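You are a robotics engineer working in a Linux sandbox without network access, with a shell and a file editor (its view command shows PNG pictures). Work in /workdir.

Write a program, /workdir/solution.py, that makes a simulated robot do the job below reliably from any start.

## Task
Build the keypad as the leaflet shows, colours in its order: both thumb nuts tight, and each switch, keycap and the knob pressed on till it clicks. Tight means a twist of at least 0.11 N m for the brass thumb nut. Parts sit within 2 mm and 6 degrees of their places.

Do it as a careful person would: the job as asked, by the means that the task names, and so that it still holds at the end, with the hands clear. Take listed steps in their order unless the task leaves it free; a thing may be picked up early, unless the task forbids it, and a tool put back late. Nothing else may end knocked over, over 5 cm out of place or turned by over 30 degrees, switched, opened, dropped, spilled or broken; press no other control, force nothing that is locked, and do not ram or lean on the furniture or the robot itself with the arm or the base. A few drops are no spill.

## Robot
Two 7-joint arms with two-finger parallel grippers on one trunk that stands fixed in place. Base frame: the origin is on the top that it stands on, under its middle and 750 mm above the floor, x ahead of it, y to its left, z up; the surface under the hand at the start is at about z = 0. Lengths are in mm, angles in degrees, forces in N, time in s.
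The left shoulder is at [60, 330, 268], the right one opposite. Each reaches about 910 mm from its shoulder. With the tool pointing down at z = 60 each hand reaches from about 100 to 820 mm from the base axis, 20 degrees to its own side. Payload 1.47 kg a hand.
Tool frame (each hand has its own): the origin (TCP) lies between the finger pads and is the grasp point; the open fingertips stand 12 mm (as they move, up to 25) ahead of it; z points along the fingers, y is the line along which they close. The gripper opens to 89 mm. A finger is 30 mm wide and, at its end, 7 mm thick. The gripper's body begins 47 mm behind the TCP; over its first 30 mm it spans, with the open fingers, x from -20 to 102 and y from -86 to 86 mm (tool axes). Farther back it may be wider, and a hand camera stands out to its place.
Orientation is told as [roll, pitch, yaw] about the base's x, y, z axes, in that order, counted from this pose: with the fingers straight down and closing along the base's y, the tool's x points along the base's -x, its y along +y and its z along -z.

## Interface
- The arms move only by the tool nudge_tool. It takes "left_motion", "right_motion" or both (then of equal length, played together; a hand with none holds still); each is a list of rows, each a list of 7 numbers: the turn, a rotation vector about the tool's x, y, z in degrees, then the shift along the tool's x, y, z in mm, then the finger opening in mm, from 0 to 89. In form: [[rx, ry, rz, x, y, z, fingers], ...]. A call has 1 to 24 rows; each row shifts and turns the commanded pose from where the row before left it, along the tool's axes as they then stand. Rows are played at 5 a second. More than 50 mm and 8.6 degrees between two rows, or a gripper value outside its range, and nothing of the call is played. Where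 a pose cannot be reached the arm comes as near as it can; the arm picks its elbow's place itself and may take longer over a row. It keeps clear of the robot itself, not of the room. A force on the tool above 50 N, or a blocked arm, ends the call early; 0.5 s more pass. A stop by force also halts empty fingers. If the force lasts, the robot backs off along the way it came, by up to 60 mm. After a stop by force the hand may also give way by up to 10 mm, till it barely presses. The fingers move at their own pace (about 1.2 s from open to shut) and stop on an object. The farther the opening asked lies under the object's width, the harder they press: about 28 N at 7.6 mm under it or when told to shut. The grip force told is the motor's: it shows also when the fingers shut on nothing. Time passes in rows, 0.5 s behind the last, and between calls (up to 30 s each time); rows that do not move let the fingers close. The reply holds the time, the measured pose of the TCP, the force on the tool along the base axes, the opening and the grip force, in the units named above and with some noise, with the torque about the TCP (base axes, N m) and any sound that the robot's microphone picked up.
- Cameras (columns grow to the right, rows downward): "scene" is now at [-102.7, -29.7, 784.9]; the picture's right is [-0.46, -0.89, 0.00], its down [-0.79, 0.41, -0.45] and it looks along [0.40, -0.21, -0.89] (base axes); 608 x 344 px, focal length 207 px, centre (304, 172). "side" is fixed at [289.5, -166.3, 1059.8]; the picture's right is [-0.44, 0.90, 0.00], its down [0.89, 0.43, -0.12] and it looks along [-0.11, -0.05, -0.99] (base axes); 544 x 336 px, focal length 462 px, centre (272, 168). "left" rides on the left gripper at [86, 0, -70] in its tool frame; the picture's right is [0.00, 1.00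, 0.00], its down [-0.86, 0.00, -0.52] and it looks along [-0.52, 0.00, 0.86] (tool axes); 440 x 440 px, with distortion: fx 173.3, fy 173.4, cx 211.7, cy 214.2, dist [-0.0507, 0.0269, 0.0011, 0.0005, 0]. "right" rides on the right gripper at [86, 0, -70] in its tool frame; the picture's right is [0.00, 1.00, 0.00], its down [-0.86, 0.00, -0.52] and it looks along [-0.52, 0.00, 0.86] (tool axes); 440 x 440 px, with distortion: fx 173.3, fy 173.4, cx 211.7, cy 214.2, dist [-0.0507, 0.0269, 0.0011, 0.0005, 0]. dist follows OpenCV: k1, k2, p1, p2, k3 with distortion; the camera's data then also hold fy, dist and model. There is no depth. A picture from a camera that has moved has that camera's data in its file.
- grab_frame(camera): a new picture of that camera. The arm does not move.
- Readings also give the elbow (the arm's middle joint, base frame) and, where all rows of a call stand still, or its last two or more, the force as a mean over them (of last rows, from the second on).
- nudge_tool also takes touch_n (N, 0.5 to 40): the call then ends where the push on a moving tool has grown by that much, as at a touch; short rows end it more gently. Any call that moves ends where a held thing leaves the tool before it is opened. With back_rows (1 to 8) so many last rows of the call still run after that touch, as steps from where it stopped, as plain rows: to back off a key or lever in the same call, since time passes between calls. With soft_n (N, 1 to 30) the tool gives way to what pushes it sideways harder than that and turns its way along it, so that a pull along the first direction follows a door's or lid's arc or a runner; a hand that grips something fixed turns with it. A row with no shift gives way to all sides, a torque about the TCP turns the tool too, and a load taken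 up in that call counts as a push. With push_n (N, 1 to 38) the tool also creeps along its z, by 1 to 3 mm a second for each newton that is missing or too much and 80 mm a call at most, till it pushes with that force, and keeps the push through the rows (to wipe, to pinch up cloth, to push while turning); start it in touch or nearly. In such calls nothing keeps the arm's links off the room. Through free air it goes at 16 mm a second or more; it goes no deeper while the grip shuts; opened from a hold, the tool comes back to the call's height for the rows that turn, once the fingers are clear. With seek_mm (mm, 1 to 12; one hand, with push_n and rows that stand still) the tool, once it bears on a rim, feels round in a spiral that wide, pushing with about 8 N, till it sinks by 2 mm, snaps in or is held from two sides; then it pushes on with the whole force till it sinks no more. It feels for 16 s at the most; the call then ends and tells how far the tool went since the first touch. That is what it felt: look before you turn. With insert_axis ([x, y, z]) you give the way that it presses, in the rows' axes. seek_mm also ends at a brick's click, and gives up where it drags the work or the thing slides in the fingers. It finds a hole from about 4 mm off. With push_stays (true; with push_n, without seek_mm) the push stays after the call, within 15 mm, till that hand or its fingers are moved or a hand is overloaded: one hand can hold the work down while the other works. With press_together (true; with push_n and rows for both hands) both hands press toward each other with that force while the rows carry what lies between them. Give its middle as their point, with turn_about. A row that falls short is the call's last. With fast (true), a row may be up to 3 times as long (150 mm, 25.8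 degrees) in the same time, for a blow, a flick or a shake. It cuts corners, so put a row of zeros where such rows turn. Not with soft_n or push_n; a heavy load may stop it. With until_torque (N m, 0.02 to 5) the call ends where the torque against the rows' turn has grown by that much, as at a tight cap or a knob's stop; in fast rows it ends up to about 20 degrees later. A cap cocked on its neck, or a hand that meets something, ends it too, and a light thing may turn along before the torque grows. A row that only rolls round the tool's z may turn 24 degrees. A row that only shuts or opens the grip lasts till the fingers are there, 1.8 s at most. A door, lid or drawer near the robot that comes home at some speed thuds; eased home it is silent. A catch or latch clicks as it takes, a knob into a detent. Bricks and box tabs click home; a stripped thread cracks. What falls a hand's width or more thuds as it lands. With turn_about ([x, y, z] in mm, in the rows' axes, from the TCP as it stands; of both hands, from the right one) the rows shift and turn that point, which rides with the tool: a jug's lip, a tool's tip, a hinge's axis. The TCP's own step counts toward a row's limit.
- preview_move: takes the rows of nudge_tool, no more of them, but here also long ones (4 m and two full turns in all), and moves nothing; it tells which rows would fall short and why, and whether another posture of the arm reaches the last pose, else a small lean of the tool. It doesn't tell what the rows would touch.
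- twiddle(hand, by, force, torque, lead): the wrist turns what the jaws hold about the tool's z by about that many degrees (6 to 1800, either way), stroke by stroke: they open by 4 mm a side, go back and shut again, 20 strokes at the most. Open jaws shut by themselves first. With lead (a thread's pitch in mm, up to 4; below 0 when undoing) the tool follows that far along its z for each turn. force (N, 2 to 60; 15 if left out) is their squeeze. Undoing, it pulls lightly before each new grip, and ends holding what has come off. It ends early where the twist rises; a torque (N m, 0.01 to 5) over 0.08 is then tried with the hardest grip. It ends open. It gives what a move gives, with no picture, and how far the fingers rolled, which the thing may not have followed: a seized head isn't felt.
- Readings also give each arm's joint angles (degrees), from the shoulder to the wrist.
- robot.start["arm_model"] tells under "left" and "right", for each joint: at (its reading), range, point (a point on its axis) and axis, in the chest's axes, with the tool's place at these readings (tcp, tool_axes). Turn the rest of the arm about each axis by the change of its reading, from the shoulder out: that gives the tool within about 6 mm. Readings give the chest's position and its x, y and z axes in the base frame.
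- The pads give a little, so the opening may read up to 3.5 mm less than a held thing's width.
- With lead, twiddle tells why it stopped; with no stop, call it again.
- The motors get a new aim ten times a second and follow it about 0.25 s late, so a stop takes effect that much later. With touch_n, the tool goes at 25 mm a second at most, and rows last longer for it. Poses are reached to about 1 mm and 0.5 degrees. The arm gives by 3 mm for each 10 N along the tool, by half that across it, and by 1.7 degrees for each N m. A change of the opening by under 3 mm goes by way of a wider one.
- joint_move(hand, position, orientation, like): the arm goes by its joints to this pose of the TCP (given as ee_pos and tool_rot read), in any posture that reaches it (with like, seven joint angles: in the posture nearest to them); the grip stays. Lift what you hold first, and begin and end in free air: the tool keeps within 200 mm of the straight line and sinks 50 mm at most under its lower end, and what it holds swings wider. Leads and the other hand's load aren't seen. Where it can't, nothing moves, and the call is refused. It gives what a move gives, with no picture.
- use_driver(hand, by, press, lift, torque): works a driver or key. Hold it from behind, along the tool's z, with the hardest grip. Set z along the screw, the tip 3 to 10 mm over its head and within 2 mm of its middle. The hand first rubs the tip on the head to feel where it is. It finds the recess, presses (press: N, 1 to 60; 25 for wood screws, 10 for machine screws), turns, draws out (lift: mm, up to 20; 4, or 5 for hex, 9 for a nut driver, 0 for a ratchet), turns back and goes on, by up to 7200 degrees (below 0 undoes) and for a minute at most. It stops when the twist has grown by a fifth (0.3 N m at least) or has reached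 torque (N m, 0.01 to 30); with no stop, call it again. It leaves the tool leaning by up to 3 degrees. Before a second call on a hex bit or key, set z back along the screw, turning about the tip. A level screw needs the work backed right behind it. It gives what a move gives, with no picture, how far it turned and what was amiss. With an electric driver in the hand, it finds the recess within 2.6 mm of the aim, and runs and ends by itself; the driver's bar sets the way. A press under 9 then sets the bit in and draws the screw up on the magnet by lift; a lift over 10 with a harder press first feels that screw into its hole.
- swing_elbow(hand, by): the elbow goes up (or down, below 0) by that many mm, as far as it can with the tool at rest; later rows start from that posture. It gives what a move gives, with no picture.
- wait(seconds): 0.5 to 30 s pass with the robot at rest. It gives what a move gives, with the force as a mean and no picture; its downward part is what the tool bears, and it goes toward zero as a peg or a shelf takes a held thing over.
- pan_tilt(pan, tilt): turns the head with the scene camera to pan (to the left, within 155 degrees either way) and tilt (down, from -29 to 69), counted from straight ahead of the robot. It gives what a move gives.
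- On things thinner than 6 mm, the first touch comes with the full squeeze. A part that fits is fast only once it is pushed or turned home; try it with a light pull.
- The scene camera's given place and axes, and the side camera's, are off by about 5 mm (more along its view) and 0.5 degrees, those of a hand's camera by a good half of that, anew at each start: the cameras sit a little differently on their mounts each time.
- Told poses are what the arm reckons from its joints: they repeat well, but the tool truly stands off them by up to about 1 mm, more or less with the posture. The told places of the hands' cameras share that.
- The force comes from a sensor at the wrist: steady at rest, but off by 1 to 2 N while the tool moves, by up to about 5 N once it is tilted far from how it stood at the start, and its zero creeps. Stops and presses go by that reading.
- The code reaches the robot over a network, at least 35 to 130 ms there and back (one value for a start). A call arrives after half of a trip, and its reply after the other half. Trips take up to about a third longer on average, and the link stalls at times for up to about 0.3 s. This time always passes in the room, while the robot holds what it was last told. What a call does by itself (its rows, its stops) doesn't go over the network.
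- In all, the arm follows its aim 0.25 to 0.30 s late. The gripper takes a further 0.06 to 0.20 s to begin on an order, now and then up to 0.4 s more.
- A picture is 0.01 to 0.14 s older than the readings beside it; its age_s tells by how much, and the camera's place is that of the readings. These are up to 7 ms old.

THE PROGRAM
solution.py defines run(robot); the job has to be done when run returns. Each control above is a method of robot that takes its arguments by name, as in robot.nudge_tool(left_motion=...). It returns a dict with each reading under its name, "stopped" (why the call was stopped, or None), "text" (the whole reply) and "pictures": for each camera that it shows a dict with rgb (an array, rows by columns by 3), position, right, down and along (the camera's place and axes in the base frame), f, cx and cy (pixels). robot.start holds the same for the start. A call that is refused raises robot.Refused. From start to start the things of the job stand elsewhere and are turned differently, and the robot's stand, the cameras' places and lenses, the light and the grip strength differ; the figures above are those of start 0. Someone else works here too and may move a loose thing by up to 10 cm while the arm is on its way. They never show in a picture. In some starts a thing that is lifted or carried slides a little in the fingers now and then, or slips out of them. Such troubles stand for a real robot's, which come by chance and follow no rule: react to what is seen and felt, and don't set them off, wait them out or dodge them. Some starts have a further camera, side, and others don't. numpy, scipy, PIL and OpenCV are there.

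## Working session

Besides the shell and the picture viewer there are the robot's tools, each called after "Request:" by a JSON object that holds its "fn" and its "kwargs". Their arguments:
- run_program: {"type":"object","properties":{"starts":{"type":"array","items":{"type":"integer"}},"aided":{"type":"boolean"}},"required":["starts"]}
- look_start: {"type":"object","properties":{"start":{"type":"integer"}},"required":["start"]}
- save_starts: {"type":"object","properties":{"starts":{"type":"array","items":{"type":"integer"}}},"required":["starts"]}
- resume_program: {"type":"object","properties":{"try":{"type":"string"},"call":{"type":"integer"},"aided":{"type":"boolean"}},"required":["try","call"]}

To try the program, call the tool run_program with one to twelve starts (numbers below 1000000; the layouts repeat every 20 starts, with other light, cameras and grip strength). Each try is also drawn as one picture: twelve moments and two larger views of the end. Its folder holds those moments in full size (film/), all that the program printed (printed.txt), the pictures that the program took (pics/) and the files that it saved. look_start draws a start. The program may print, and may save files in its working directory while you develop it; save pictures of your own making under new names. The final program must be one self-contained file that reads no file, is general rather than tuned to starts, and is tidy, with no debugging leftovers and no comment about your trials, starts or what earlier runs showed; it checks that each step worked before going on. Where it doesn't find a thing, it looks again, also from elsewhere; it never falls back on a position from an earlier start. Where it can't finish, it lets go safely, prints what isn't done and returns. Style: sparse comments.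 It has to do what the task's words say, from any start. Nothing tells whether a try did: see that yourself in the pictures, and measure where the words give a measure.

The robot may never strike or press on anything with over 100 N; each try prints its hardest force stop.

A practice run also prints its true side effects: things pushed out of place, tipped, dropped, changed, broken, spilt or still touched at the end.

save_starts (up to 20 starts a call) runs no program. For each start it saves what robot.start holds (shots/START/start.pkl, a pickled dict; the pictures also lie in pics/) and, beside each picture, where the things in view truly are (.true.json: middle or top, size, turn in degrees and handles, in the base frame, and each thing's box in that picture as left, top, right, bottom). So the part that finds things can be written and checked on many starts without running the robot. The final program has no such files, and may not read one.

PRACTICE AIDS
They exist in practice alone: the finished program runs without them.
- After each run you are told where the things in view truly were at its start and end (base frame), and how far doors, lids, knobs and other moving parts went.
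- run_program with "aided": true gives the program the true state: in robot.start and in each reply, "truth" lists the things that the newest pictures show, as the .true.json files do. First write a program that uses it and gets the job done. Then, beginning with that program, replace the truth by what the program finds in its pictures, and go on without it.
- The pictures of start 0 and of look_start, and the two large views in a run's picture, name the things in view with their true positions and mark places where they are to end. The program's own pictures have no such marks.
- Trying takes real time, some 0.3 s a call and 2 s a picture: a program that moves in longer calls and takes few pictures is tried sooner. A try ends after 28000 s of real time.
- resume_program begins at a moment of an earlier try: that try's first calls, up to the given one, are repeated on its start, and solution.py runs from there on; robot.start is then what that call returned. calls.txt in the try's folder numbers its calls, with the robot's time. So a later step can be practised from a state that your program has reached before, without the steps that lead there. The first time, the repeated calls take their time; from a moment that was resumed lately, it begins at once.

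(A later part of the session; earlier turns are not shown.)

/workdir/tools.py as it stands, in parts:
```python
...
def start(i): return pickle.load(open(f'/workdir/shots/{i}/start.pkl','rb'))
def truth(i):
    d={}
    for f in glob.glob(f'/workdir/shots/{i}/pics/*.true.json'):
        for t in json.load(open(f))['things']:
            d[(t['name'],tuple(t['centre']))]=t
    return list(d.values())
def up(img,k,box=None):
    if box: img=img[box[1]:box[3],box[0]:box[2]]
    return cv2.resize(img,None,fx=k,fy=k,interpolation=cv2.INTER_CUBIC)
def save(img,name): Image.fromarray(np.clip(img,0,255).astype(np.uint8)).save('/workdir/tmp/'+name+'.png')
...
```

View /workdir/tmp/g0.png

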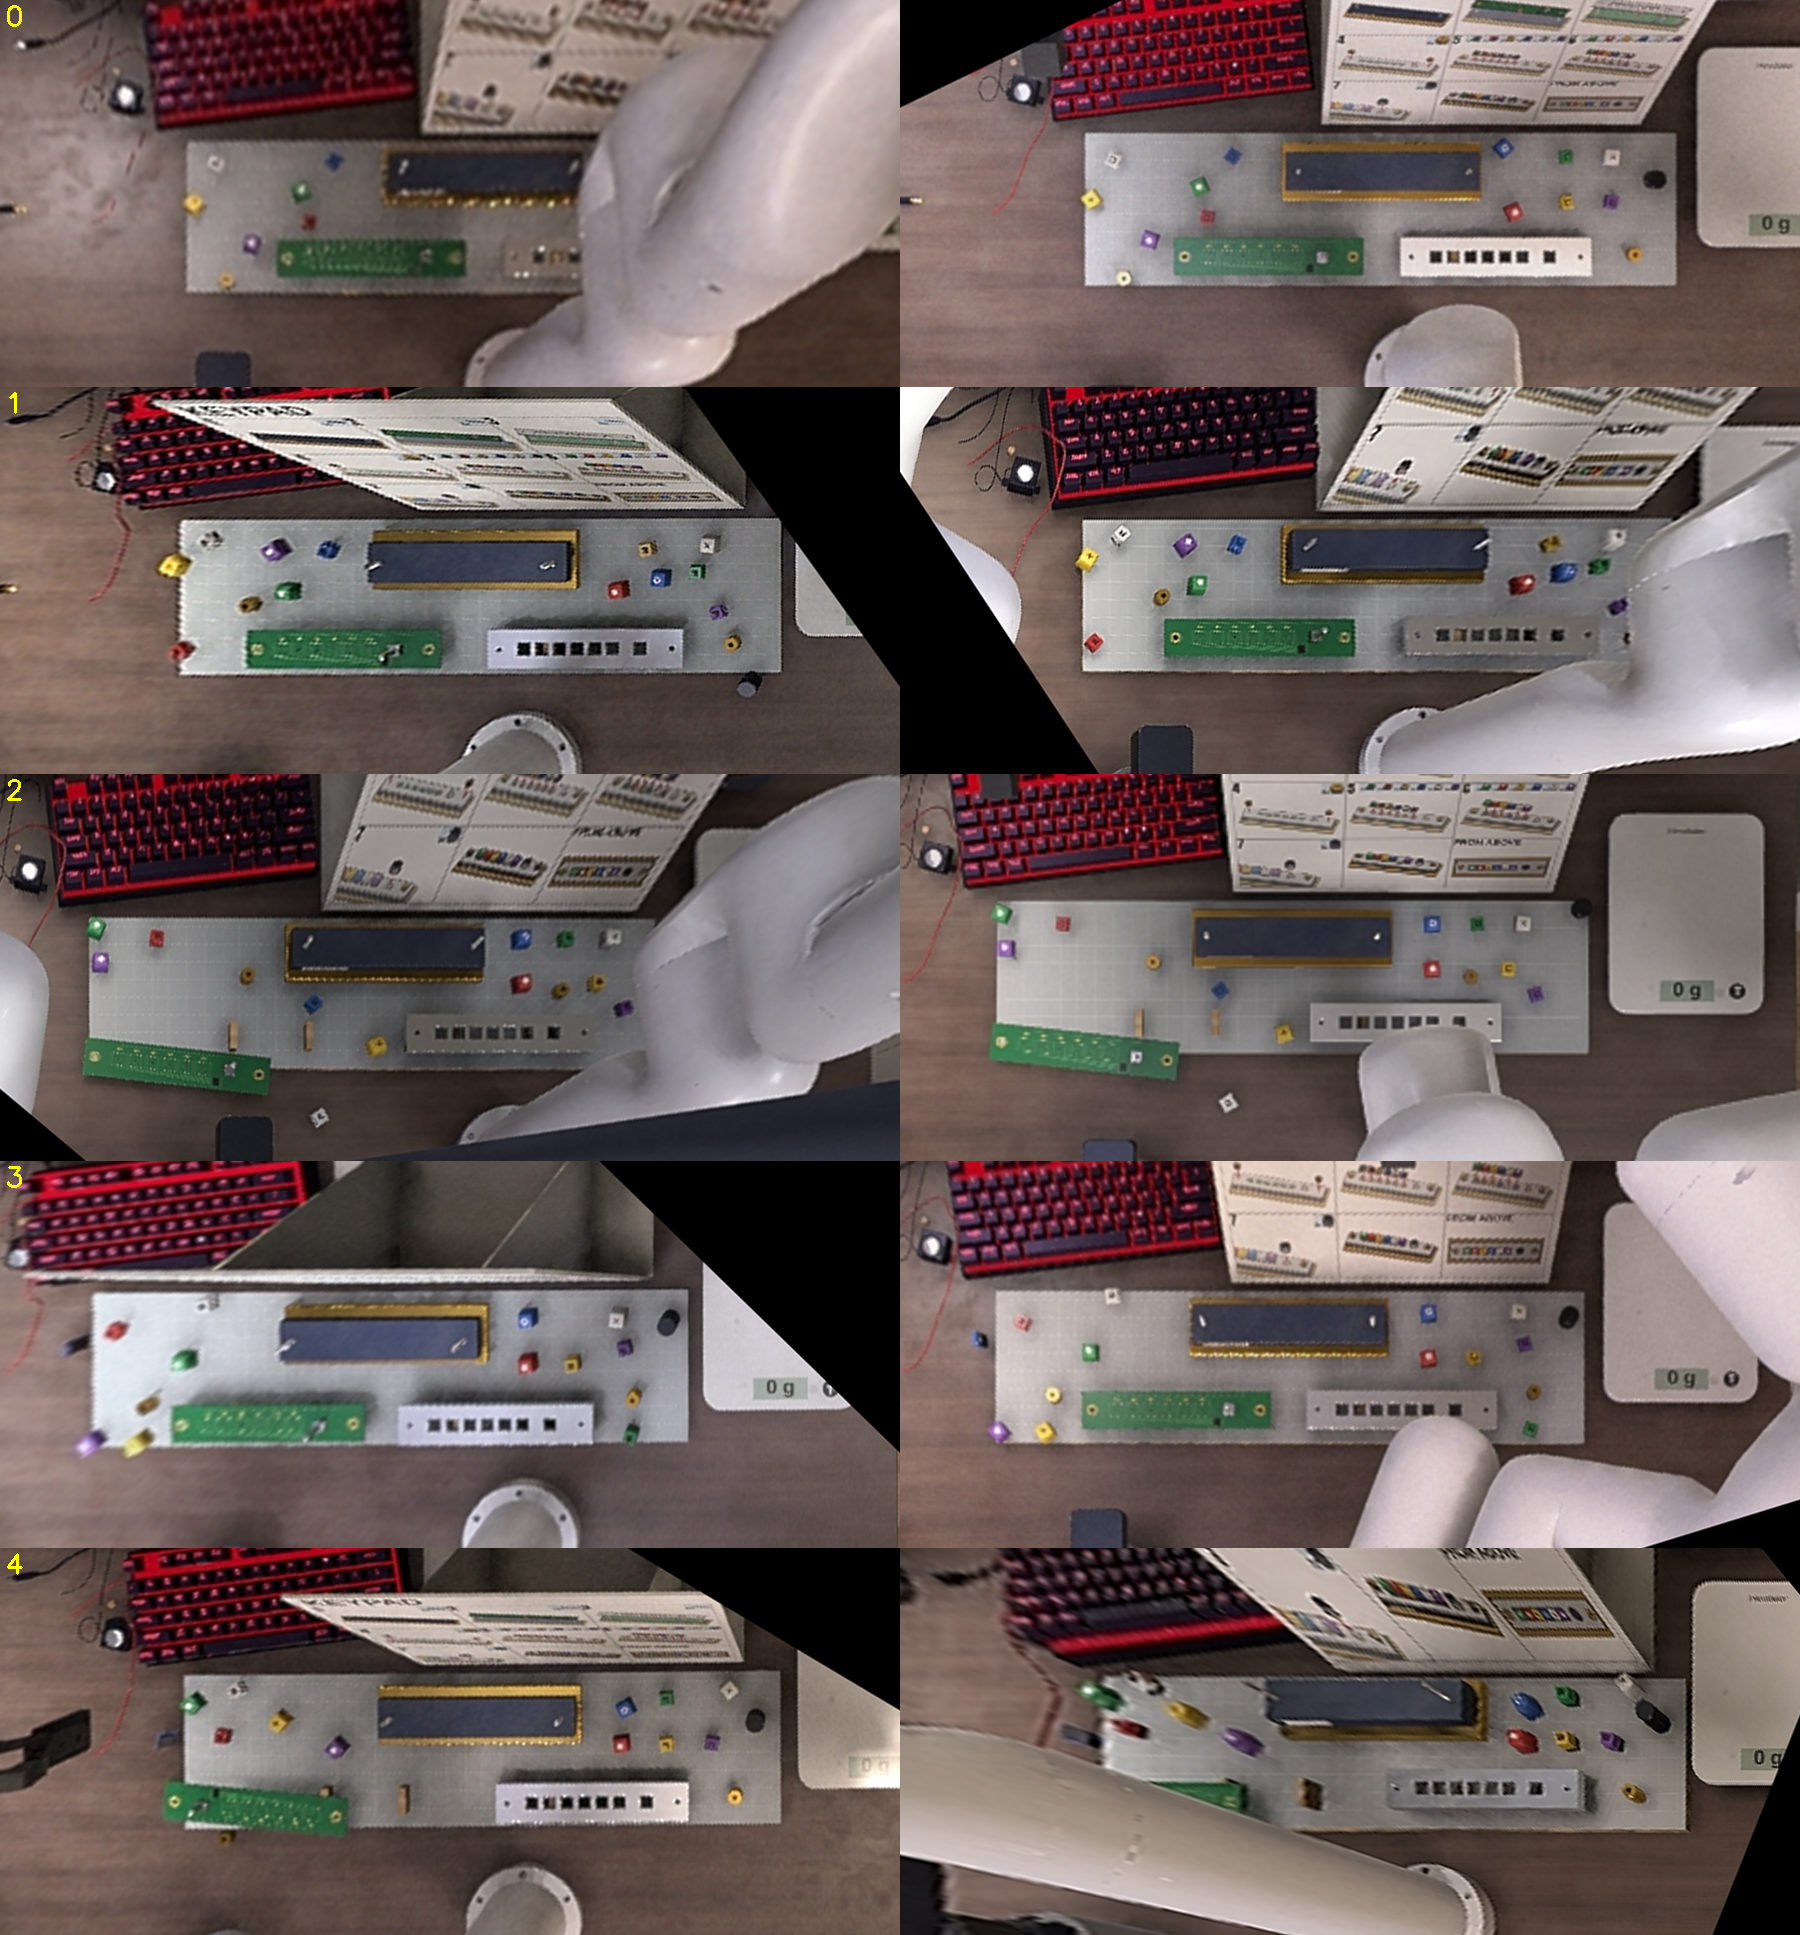

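View /workdir/tmp/g1.png

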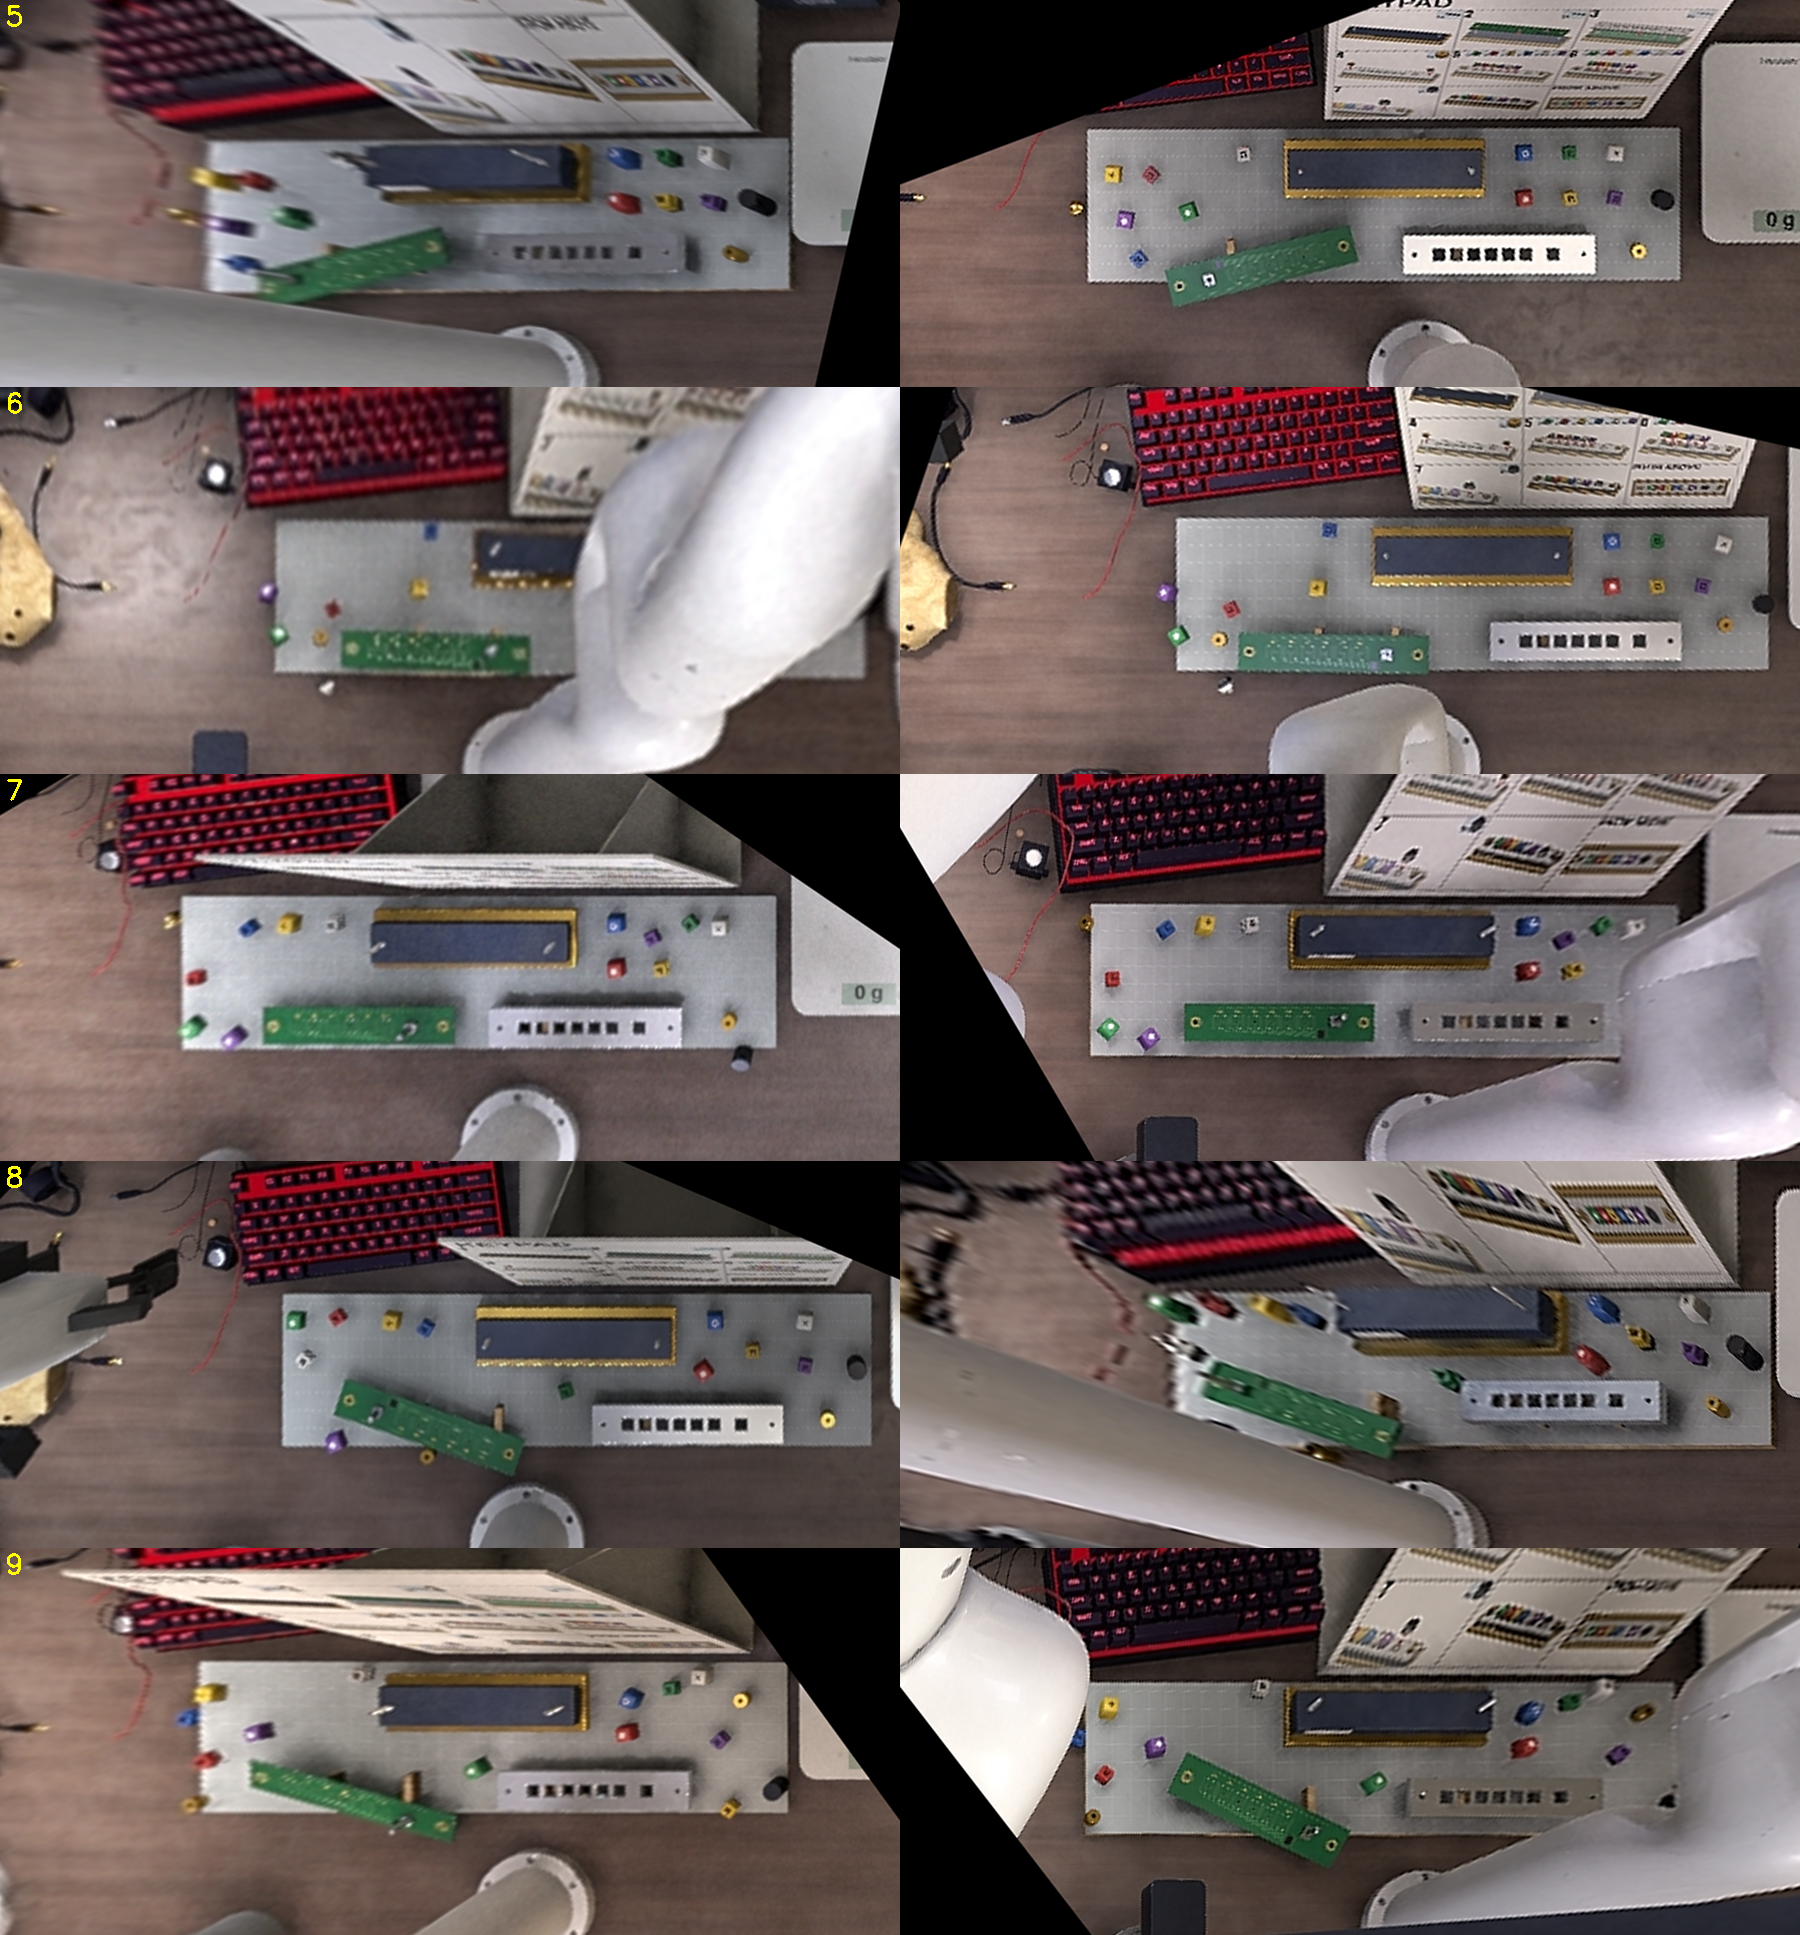

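View /workdir/tmp/g2.png

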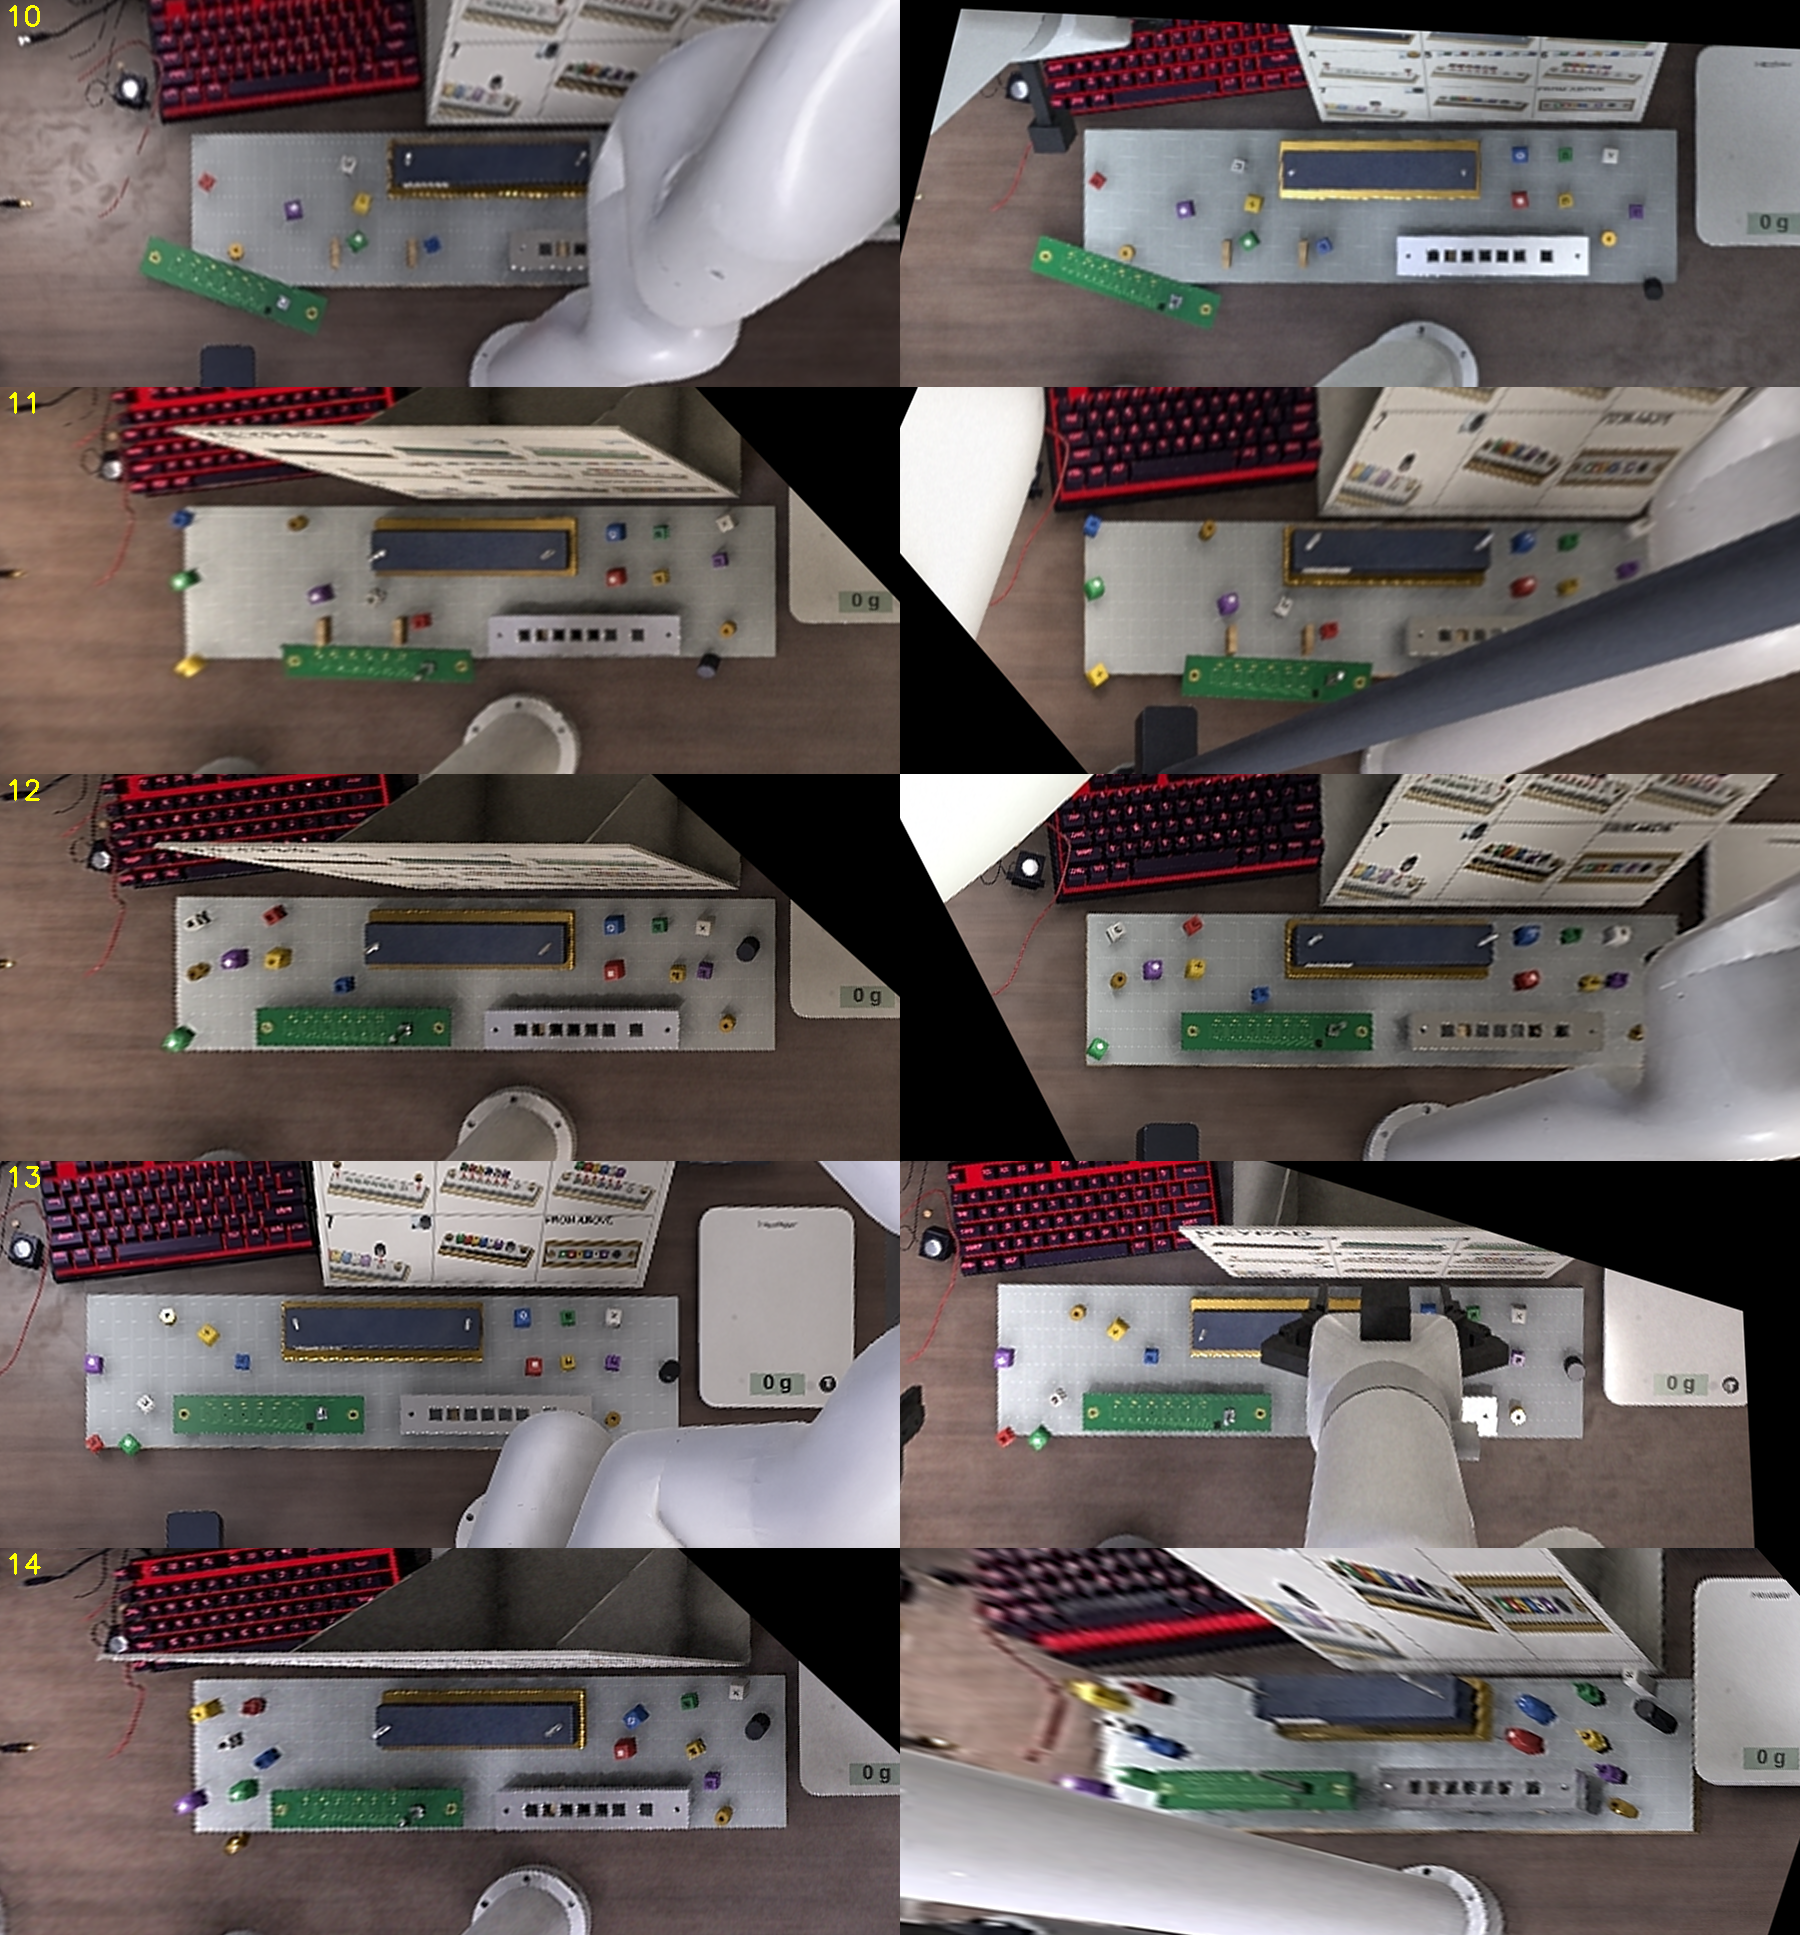

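View /workdir/tmp/g3.png

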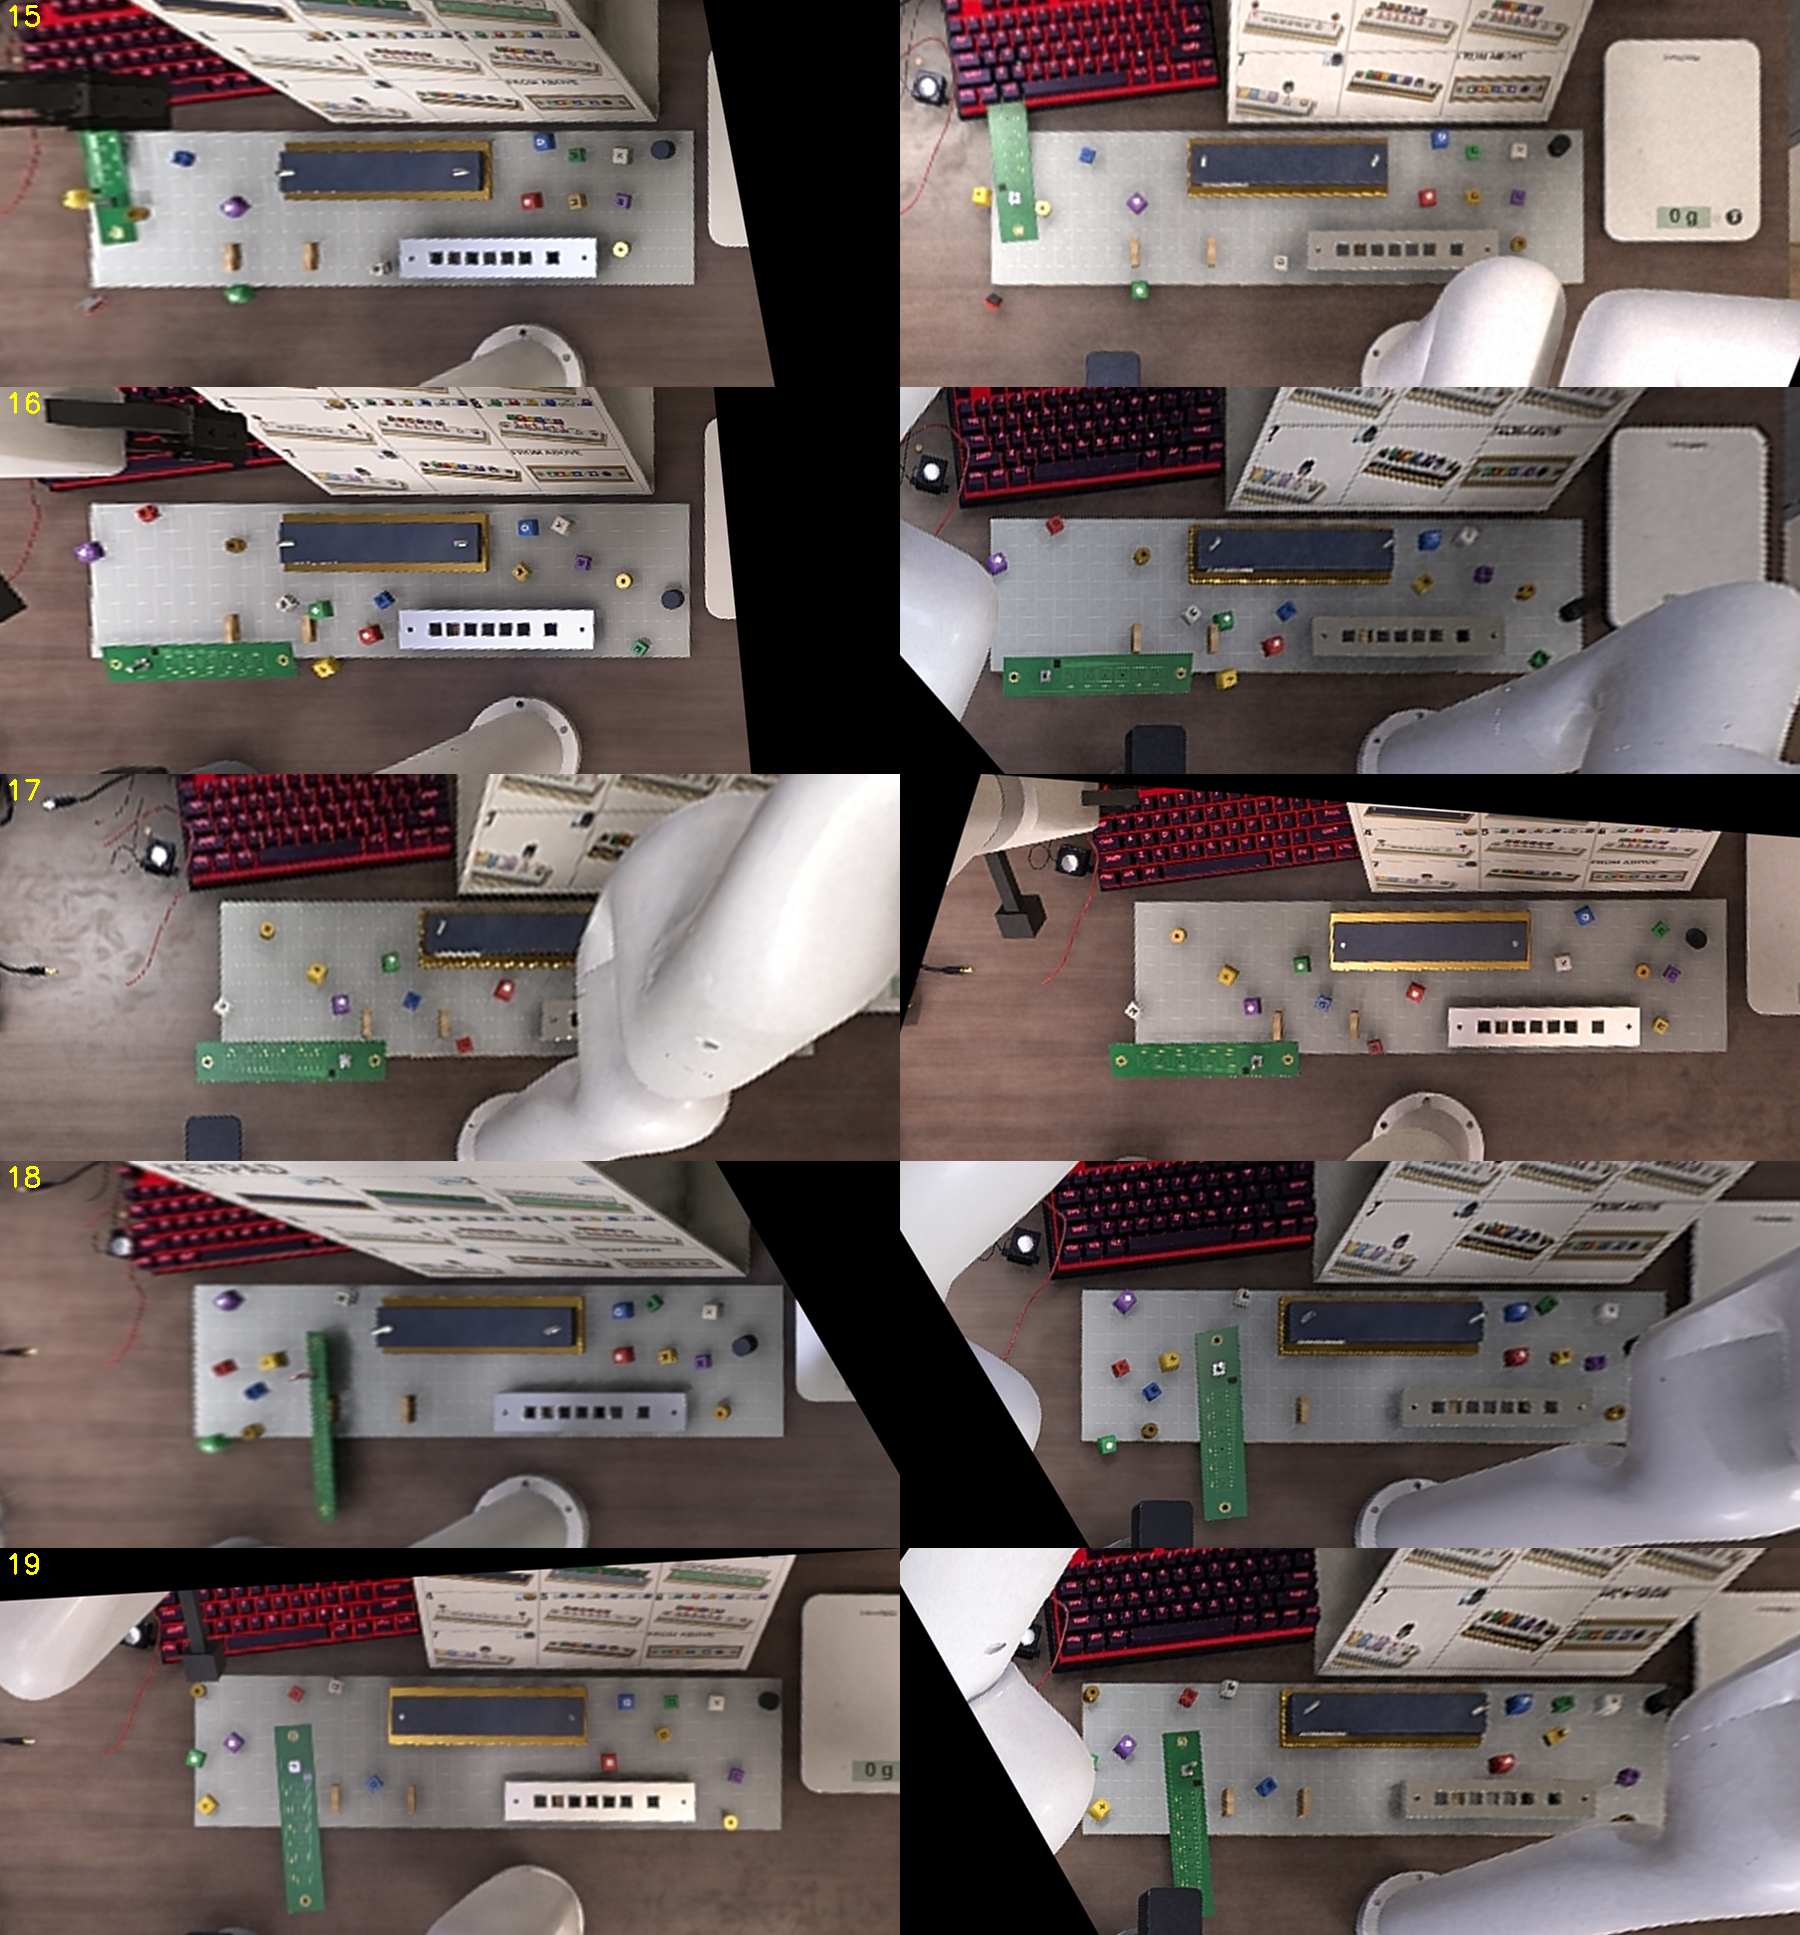

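```bash
cd /workdir; python3 -c "
from tools import *
for i in range(20):
    T=truth(i)
    y0=[t for t in T if 'plate' in t['name']][0]['centre'][1]+110
    print(i,y0)
    for t in T:
        if t['tilt'] or t['foot_top_z'][0] not in (6,) and 'plate' not in t['name']: print('    ',t['name'],t['centre'],t['size'],t['yaw'],t['tilt'],t['foot_top_z'], [k for k in t if k not in ('name','centre','size','yaw','tilt','foot_top_z','box')])
"
```

```text
0 -300.0
     circuit board [199.0, -160.0, 26.0] [210.0, 42.0, 21.0] -90.0 0 [16.0, 37.0] []
1 -300.0
     circuit board [198.0, -146.0, 26.0] [210.0, 42.0, 21.0] -90.0 0 [16.0, 37.0] []
2 -200.0
     white key switch [110.0, -114.0, 8.0] [16.0, 16.0, 15.0] 121.0 0 [0.0, 15.0] []
3 -200.0
     circuit board [199.0, -60.0, 26.0] [210.0, 42.0, 21.0] -90.0 0 [16.0, 37.0] []
     blue key switch [280.0, 163.0, 7.0] [16.0, 16.0, 15.0] -84.0 105 [-2.0, 17.0] []
4 -300.0
     circuit board [191.0, -36.0, 22.0] [210.0, 42.0, 21.0] 86.0 4 [4.0, 39.0] []
     brass thumb nut [157.0, -1.0, 6.0] [16.0, 16.0, 11.0] 6.0 0 [0.0, 11.0] []
     blue key switch [266.0, 65.0, 7.0] [16.0, 16.0, 15.0] -8.0 137 [-4.0, 18.0] []
5 -300.0
     circuit board [186.0, -149.0, 26.0] [210.0, 42.0, 21.0] 104.0 0 [16.0, 37.0] []
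     brass thumb nut [249.0, 57.0, 8.0] [16.0, 16.0, 11.0] -2.0 90 [-2.0, 18.0] []
6 -400.0
     circuit board [186.0, -232.0, 26.0] [210.0, 42.0, 21.0] -91.0 0 [16.0, 37.0] []
     white key switch [148.0, -112.0, 7.0] [16.0, 16.0, 15.0] 122.0 105 [-2.0, 17.0] []
     purple keycap [252.0, -46.0, 10.0] [18.0, 18.0, 12.0] 159.0 28 [0.0, 19.0] []
7 -300.0
     circuit board [199.0, -160.0, 26.0] [210.0, 42.0, 21.0] -90.0 0 [16.0, 37.0] []
     brass thumb nut [313.0, 51.0, 8.0] [16.0, 16.0, 11.0] 164.0 43 [-3.0, 19.0] []
8 -400.0
     circuit board [194.0, -224.0, 26.0] [210.0, 42.0, 21.0] 71.0 0 [16.0, 37.0] []
     brass thumb nut [157.0, -219.0, 6.0] [16.0, 16.0, 11.0] -86.0 0 [0.0, 11.0] []
9 -300.0
     circuit board [182.0, -142.0, 26.0] [210.0, 42.0, 21.0] -111.0 16 [0.0, 52.0] []
     blue key switch [273.0, 55.0, 8.0] [16.0, 16.0, 15.0] 171.0 0 [0.0, 15.0] []
10 -300.0
     circuit board [165.0, -2.0, 16.0] [210.0, 42.0, 21.0] -109.0 6 [0.0, 32.0] []
11 -300.0
     circuit board [158.0, -170.0, 15.0] [210.0, 42.0, 21.0] -92.0 11 [0.0, 30.0] []
     yellow keycap [161.0, 33.0, 10.0] [18.0, 18.0, 12.0] -142.0 23 [0.0, 21.0] []
12 -300.0
     circuit board [199.0, -160.0, 26.0] [210.0, 42.0, 21.0] -90.0 0 [16.0, 37.0] []
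13 -200.0
     circuit board [199.0, -60.0, 26.0] [210.0, 42.0, 21.0] -90.0 0 [16.0, 37.0] []
14 -300.0
     circuit board [199.0, -160.0, 26.0] [210.0, 42.0, 21.0] -90.0 0 [16.0, 37.0] []
     brass thumb nut [156.0, -4.0, 8.0] [16.0, 16.0, 11.0] -89.0 90 [-4.0, 19.0] []
15 -200.0
     circuit board [317.0, 122.0, 23.0] [210.0, 42.0, 21.0] -175.0 4 [6.0, 40.0] []
     green keycap [159.0, -20.0, 9.0] [18.0, 18.0, 12.0] 3.0 24 [0.0, 19.0] []
     red key switch [145.0, 143.0, 7.0] [16.0, 16.0, 15.0] 60.0 137 [-4.0, 18.0] []
     yellow keycap [263.0, 155.0, 9.0] [18.0, 18.0, 12.0] -11.0 23 [0.0, 18.0] []
16 -200.0
     circuit board [159.0, 26.0, 15.0] [210.0, 42.0, 21.0] 91.0 12 [0.0, 30.0] []
     yellow keycap [156.0, -117.0, 9.0] [18.0, 18.0, 12.0] -159.0 24 [0.0, 19.0] []
17 -350.0
     circuit board [157.0, -82.0, 15.0] [210.0, 42.0, 21.0] -90.0 12 [0.0, 29.0] []
18 -300.0
     circuit board [182.0, -103.0, 24.0] [210.0, 42.0, 21.0] 3.0 23 [6.0, 41.0] []
     green keycap [160.0, 18.0, 10.0] [18.0, 18.0, 12.0] -77.0 24 [0.0, 20.0] []
19 -300.0
```

Request:
{"fn": "look_start", "kwargs": {"start": 15}}

```text
clock: 0.0
left_ee_pos: [451.6, 101.9, 270.3]
left_tool_rot: [0.0, 0.0, 0.0]
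left_wrist_force: [0.0, 0.0, 0.0]
left_torque: [0.0, 0.0, 0.0]
left_gripper_width: 88.9
left_grip_force: 0.0
left_joint angles: [26.6, -4.5, 3.5, 115.0, 0.3, 69.6, -150.0]
left_elbow: [85.3, 314.0, 563.9]
right_ee_pos: [353.0, -299.1, 353.8]
right_tool_rot: [0.0, 0.0, 0.0]
right_wrist_force: [0.0, 0.0, 0.0]
right_torque: [0.0, 0.0, 0.0]
right_gripper_width: 88.9
right_grip_force: 0.1
right_joint angles: [73.3, -53.5, -38.2, 125.2, -30.3, 100.0, -137.5]
right_elbow: [30.0, -540.9, 475.0]
chest position: [-0.2, -0.1, 268.1]
chest axes: [[1.0, -0.0002, 0.0], [0.0002, 1.0, 0.0], [0.0, 0.0, 1.0]]
pictures: runs/002_start15/pics/000_scene.png, runs/002_start15/pics/000_right.png, runs/002_start15/pics/000_left.png, runs/002_start15/pics/000_side.png
```

View /workdir/runs/002_start15/pics/000_left.png

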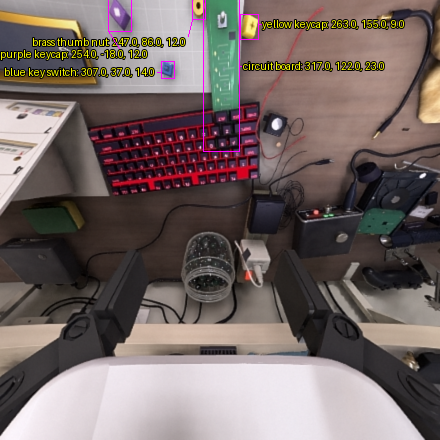

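```bash
cd /workdir; python3 -c "
from tools import *
s=start(15)
save(np.vstack([up(s['pictures']['scene']['rgb'],2),up(np.pad(s['pictures']['side']['rgb'],((0,0),(0,64),(0,0))),2)]),'a')
s=start(3)
save(np.vstack([up(s['pictures']['scene']['rgb'],2),up(np.pad(start(4)['pictures']['side']['rgb'],((0,0),(0,64),(0,0))),2)]),'b')
"
```

```text
(no output)
```

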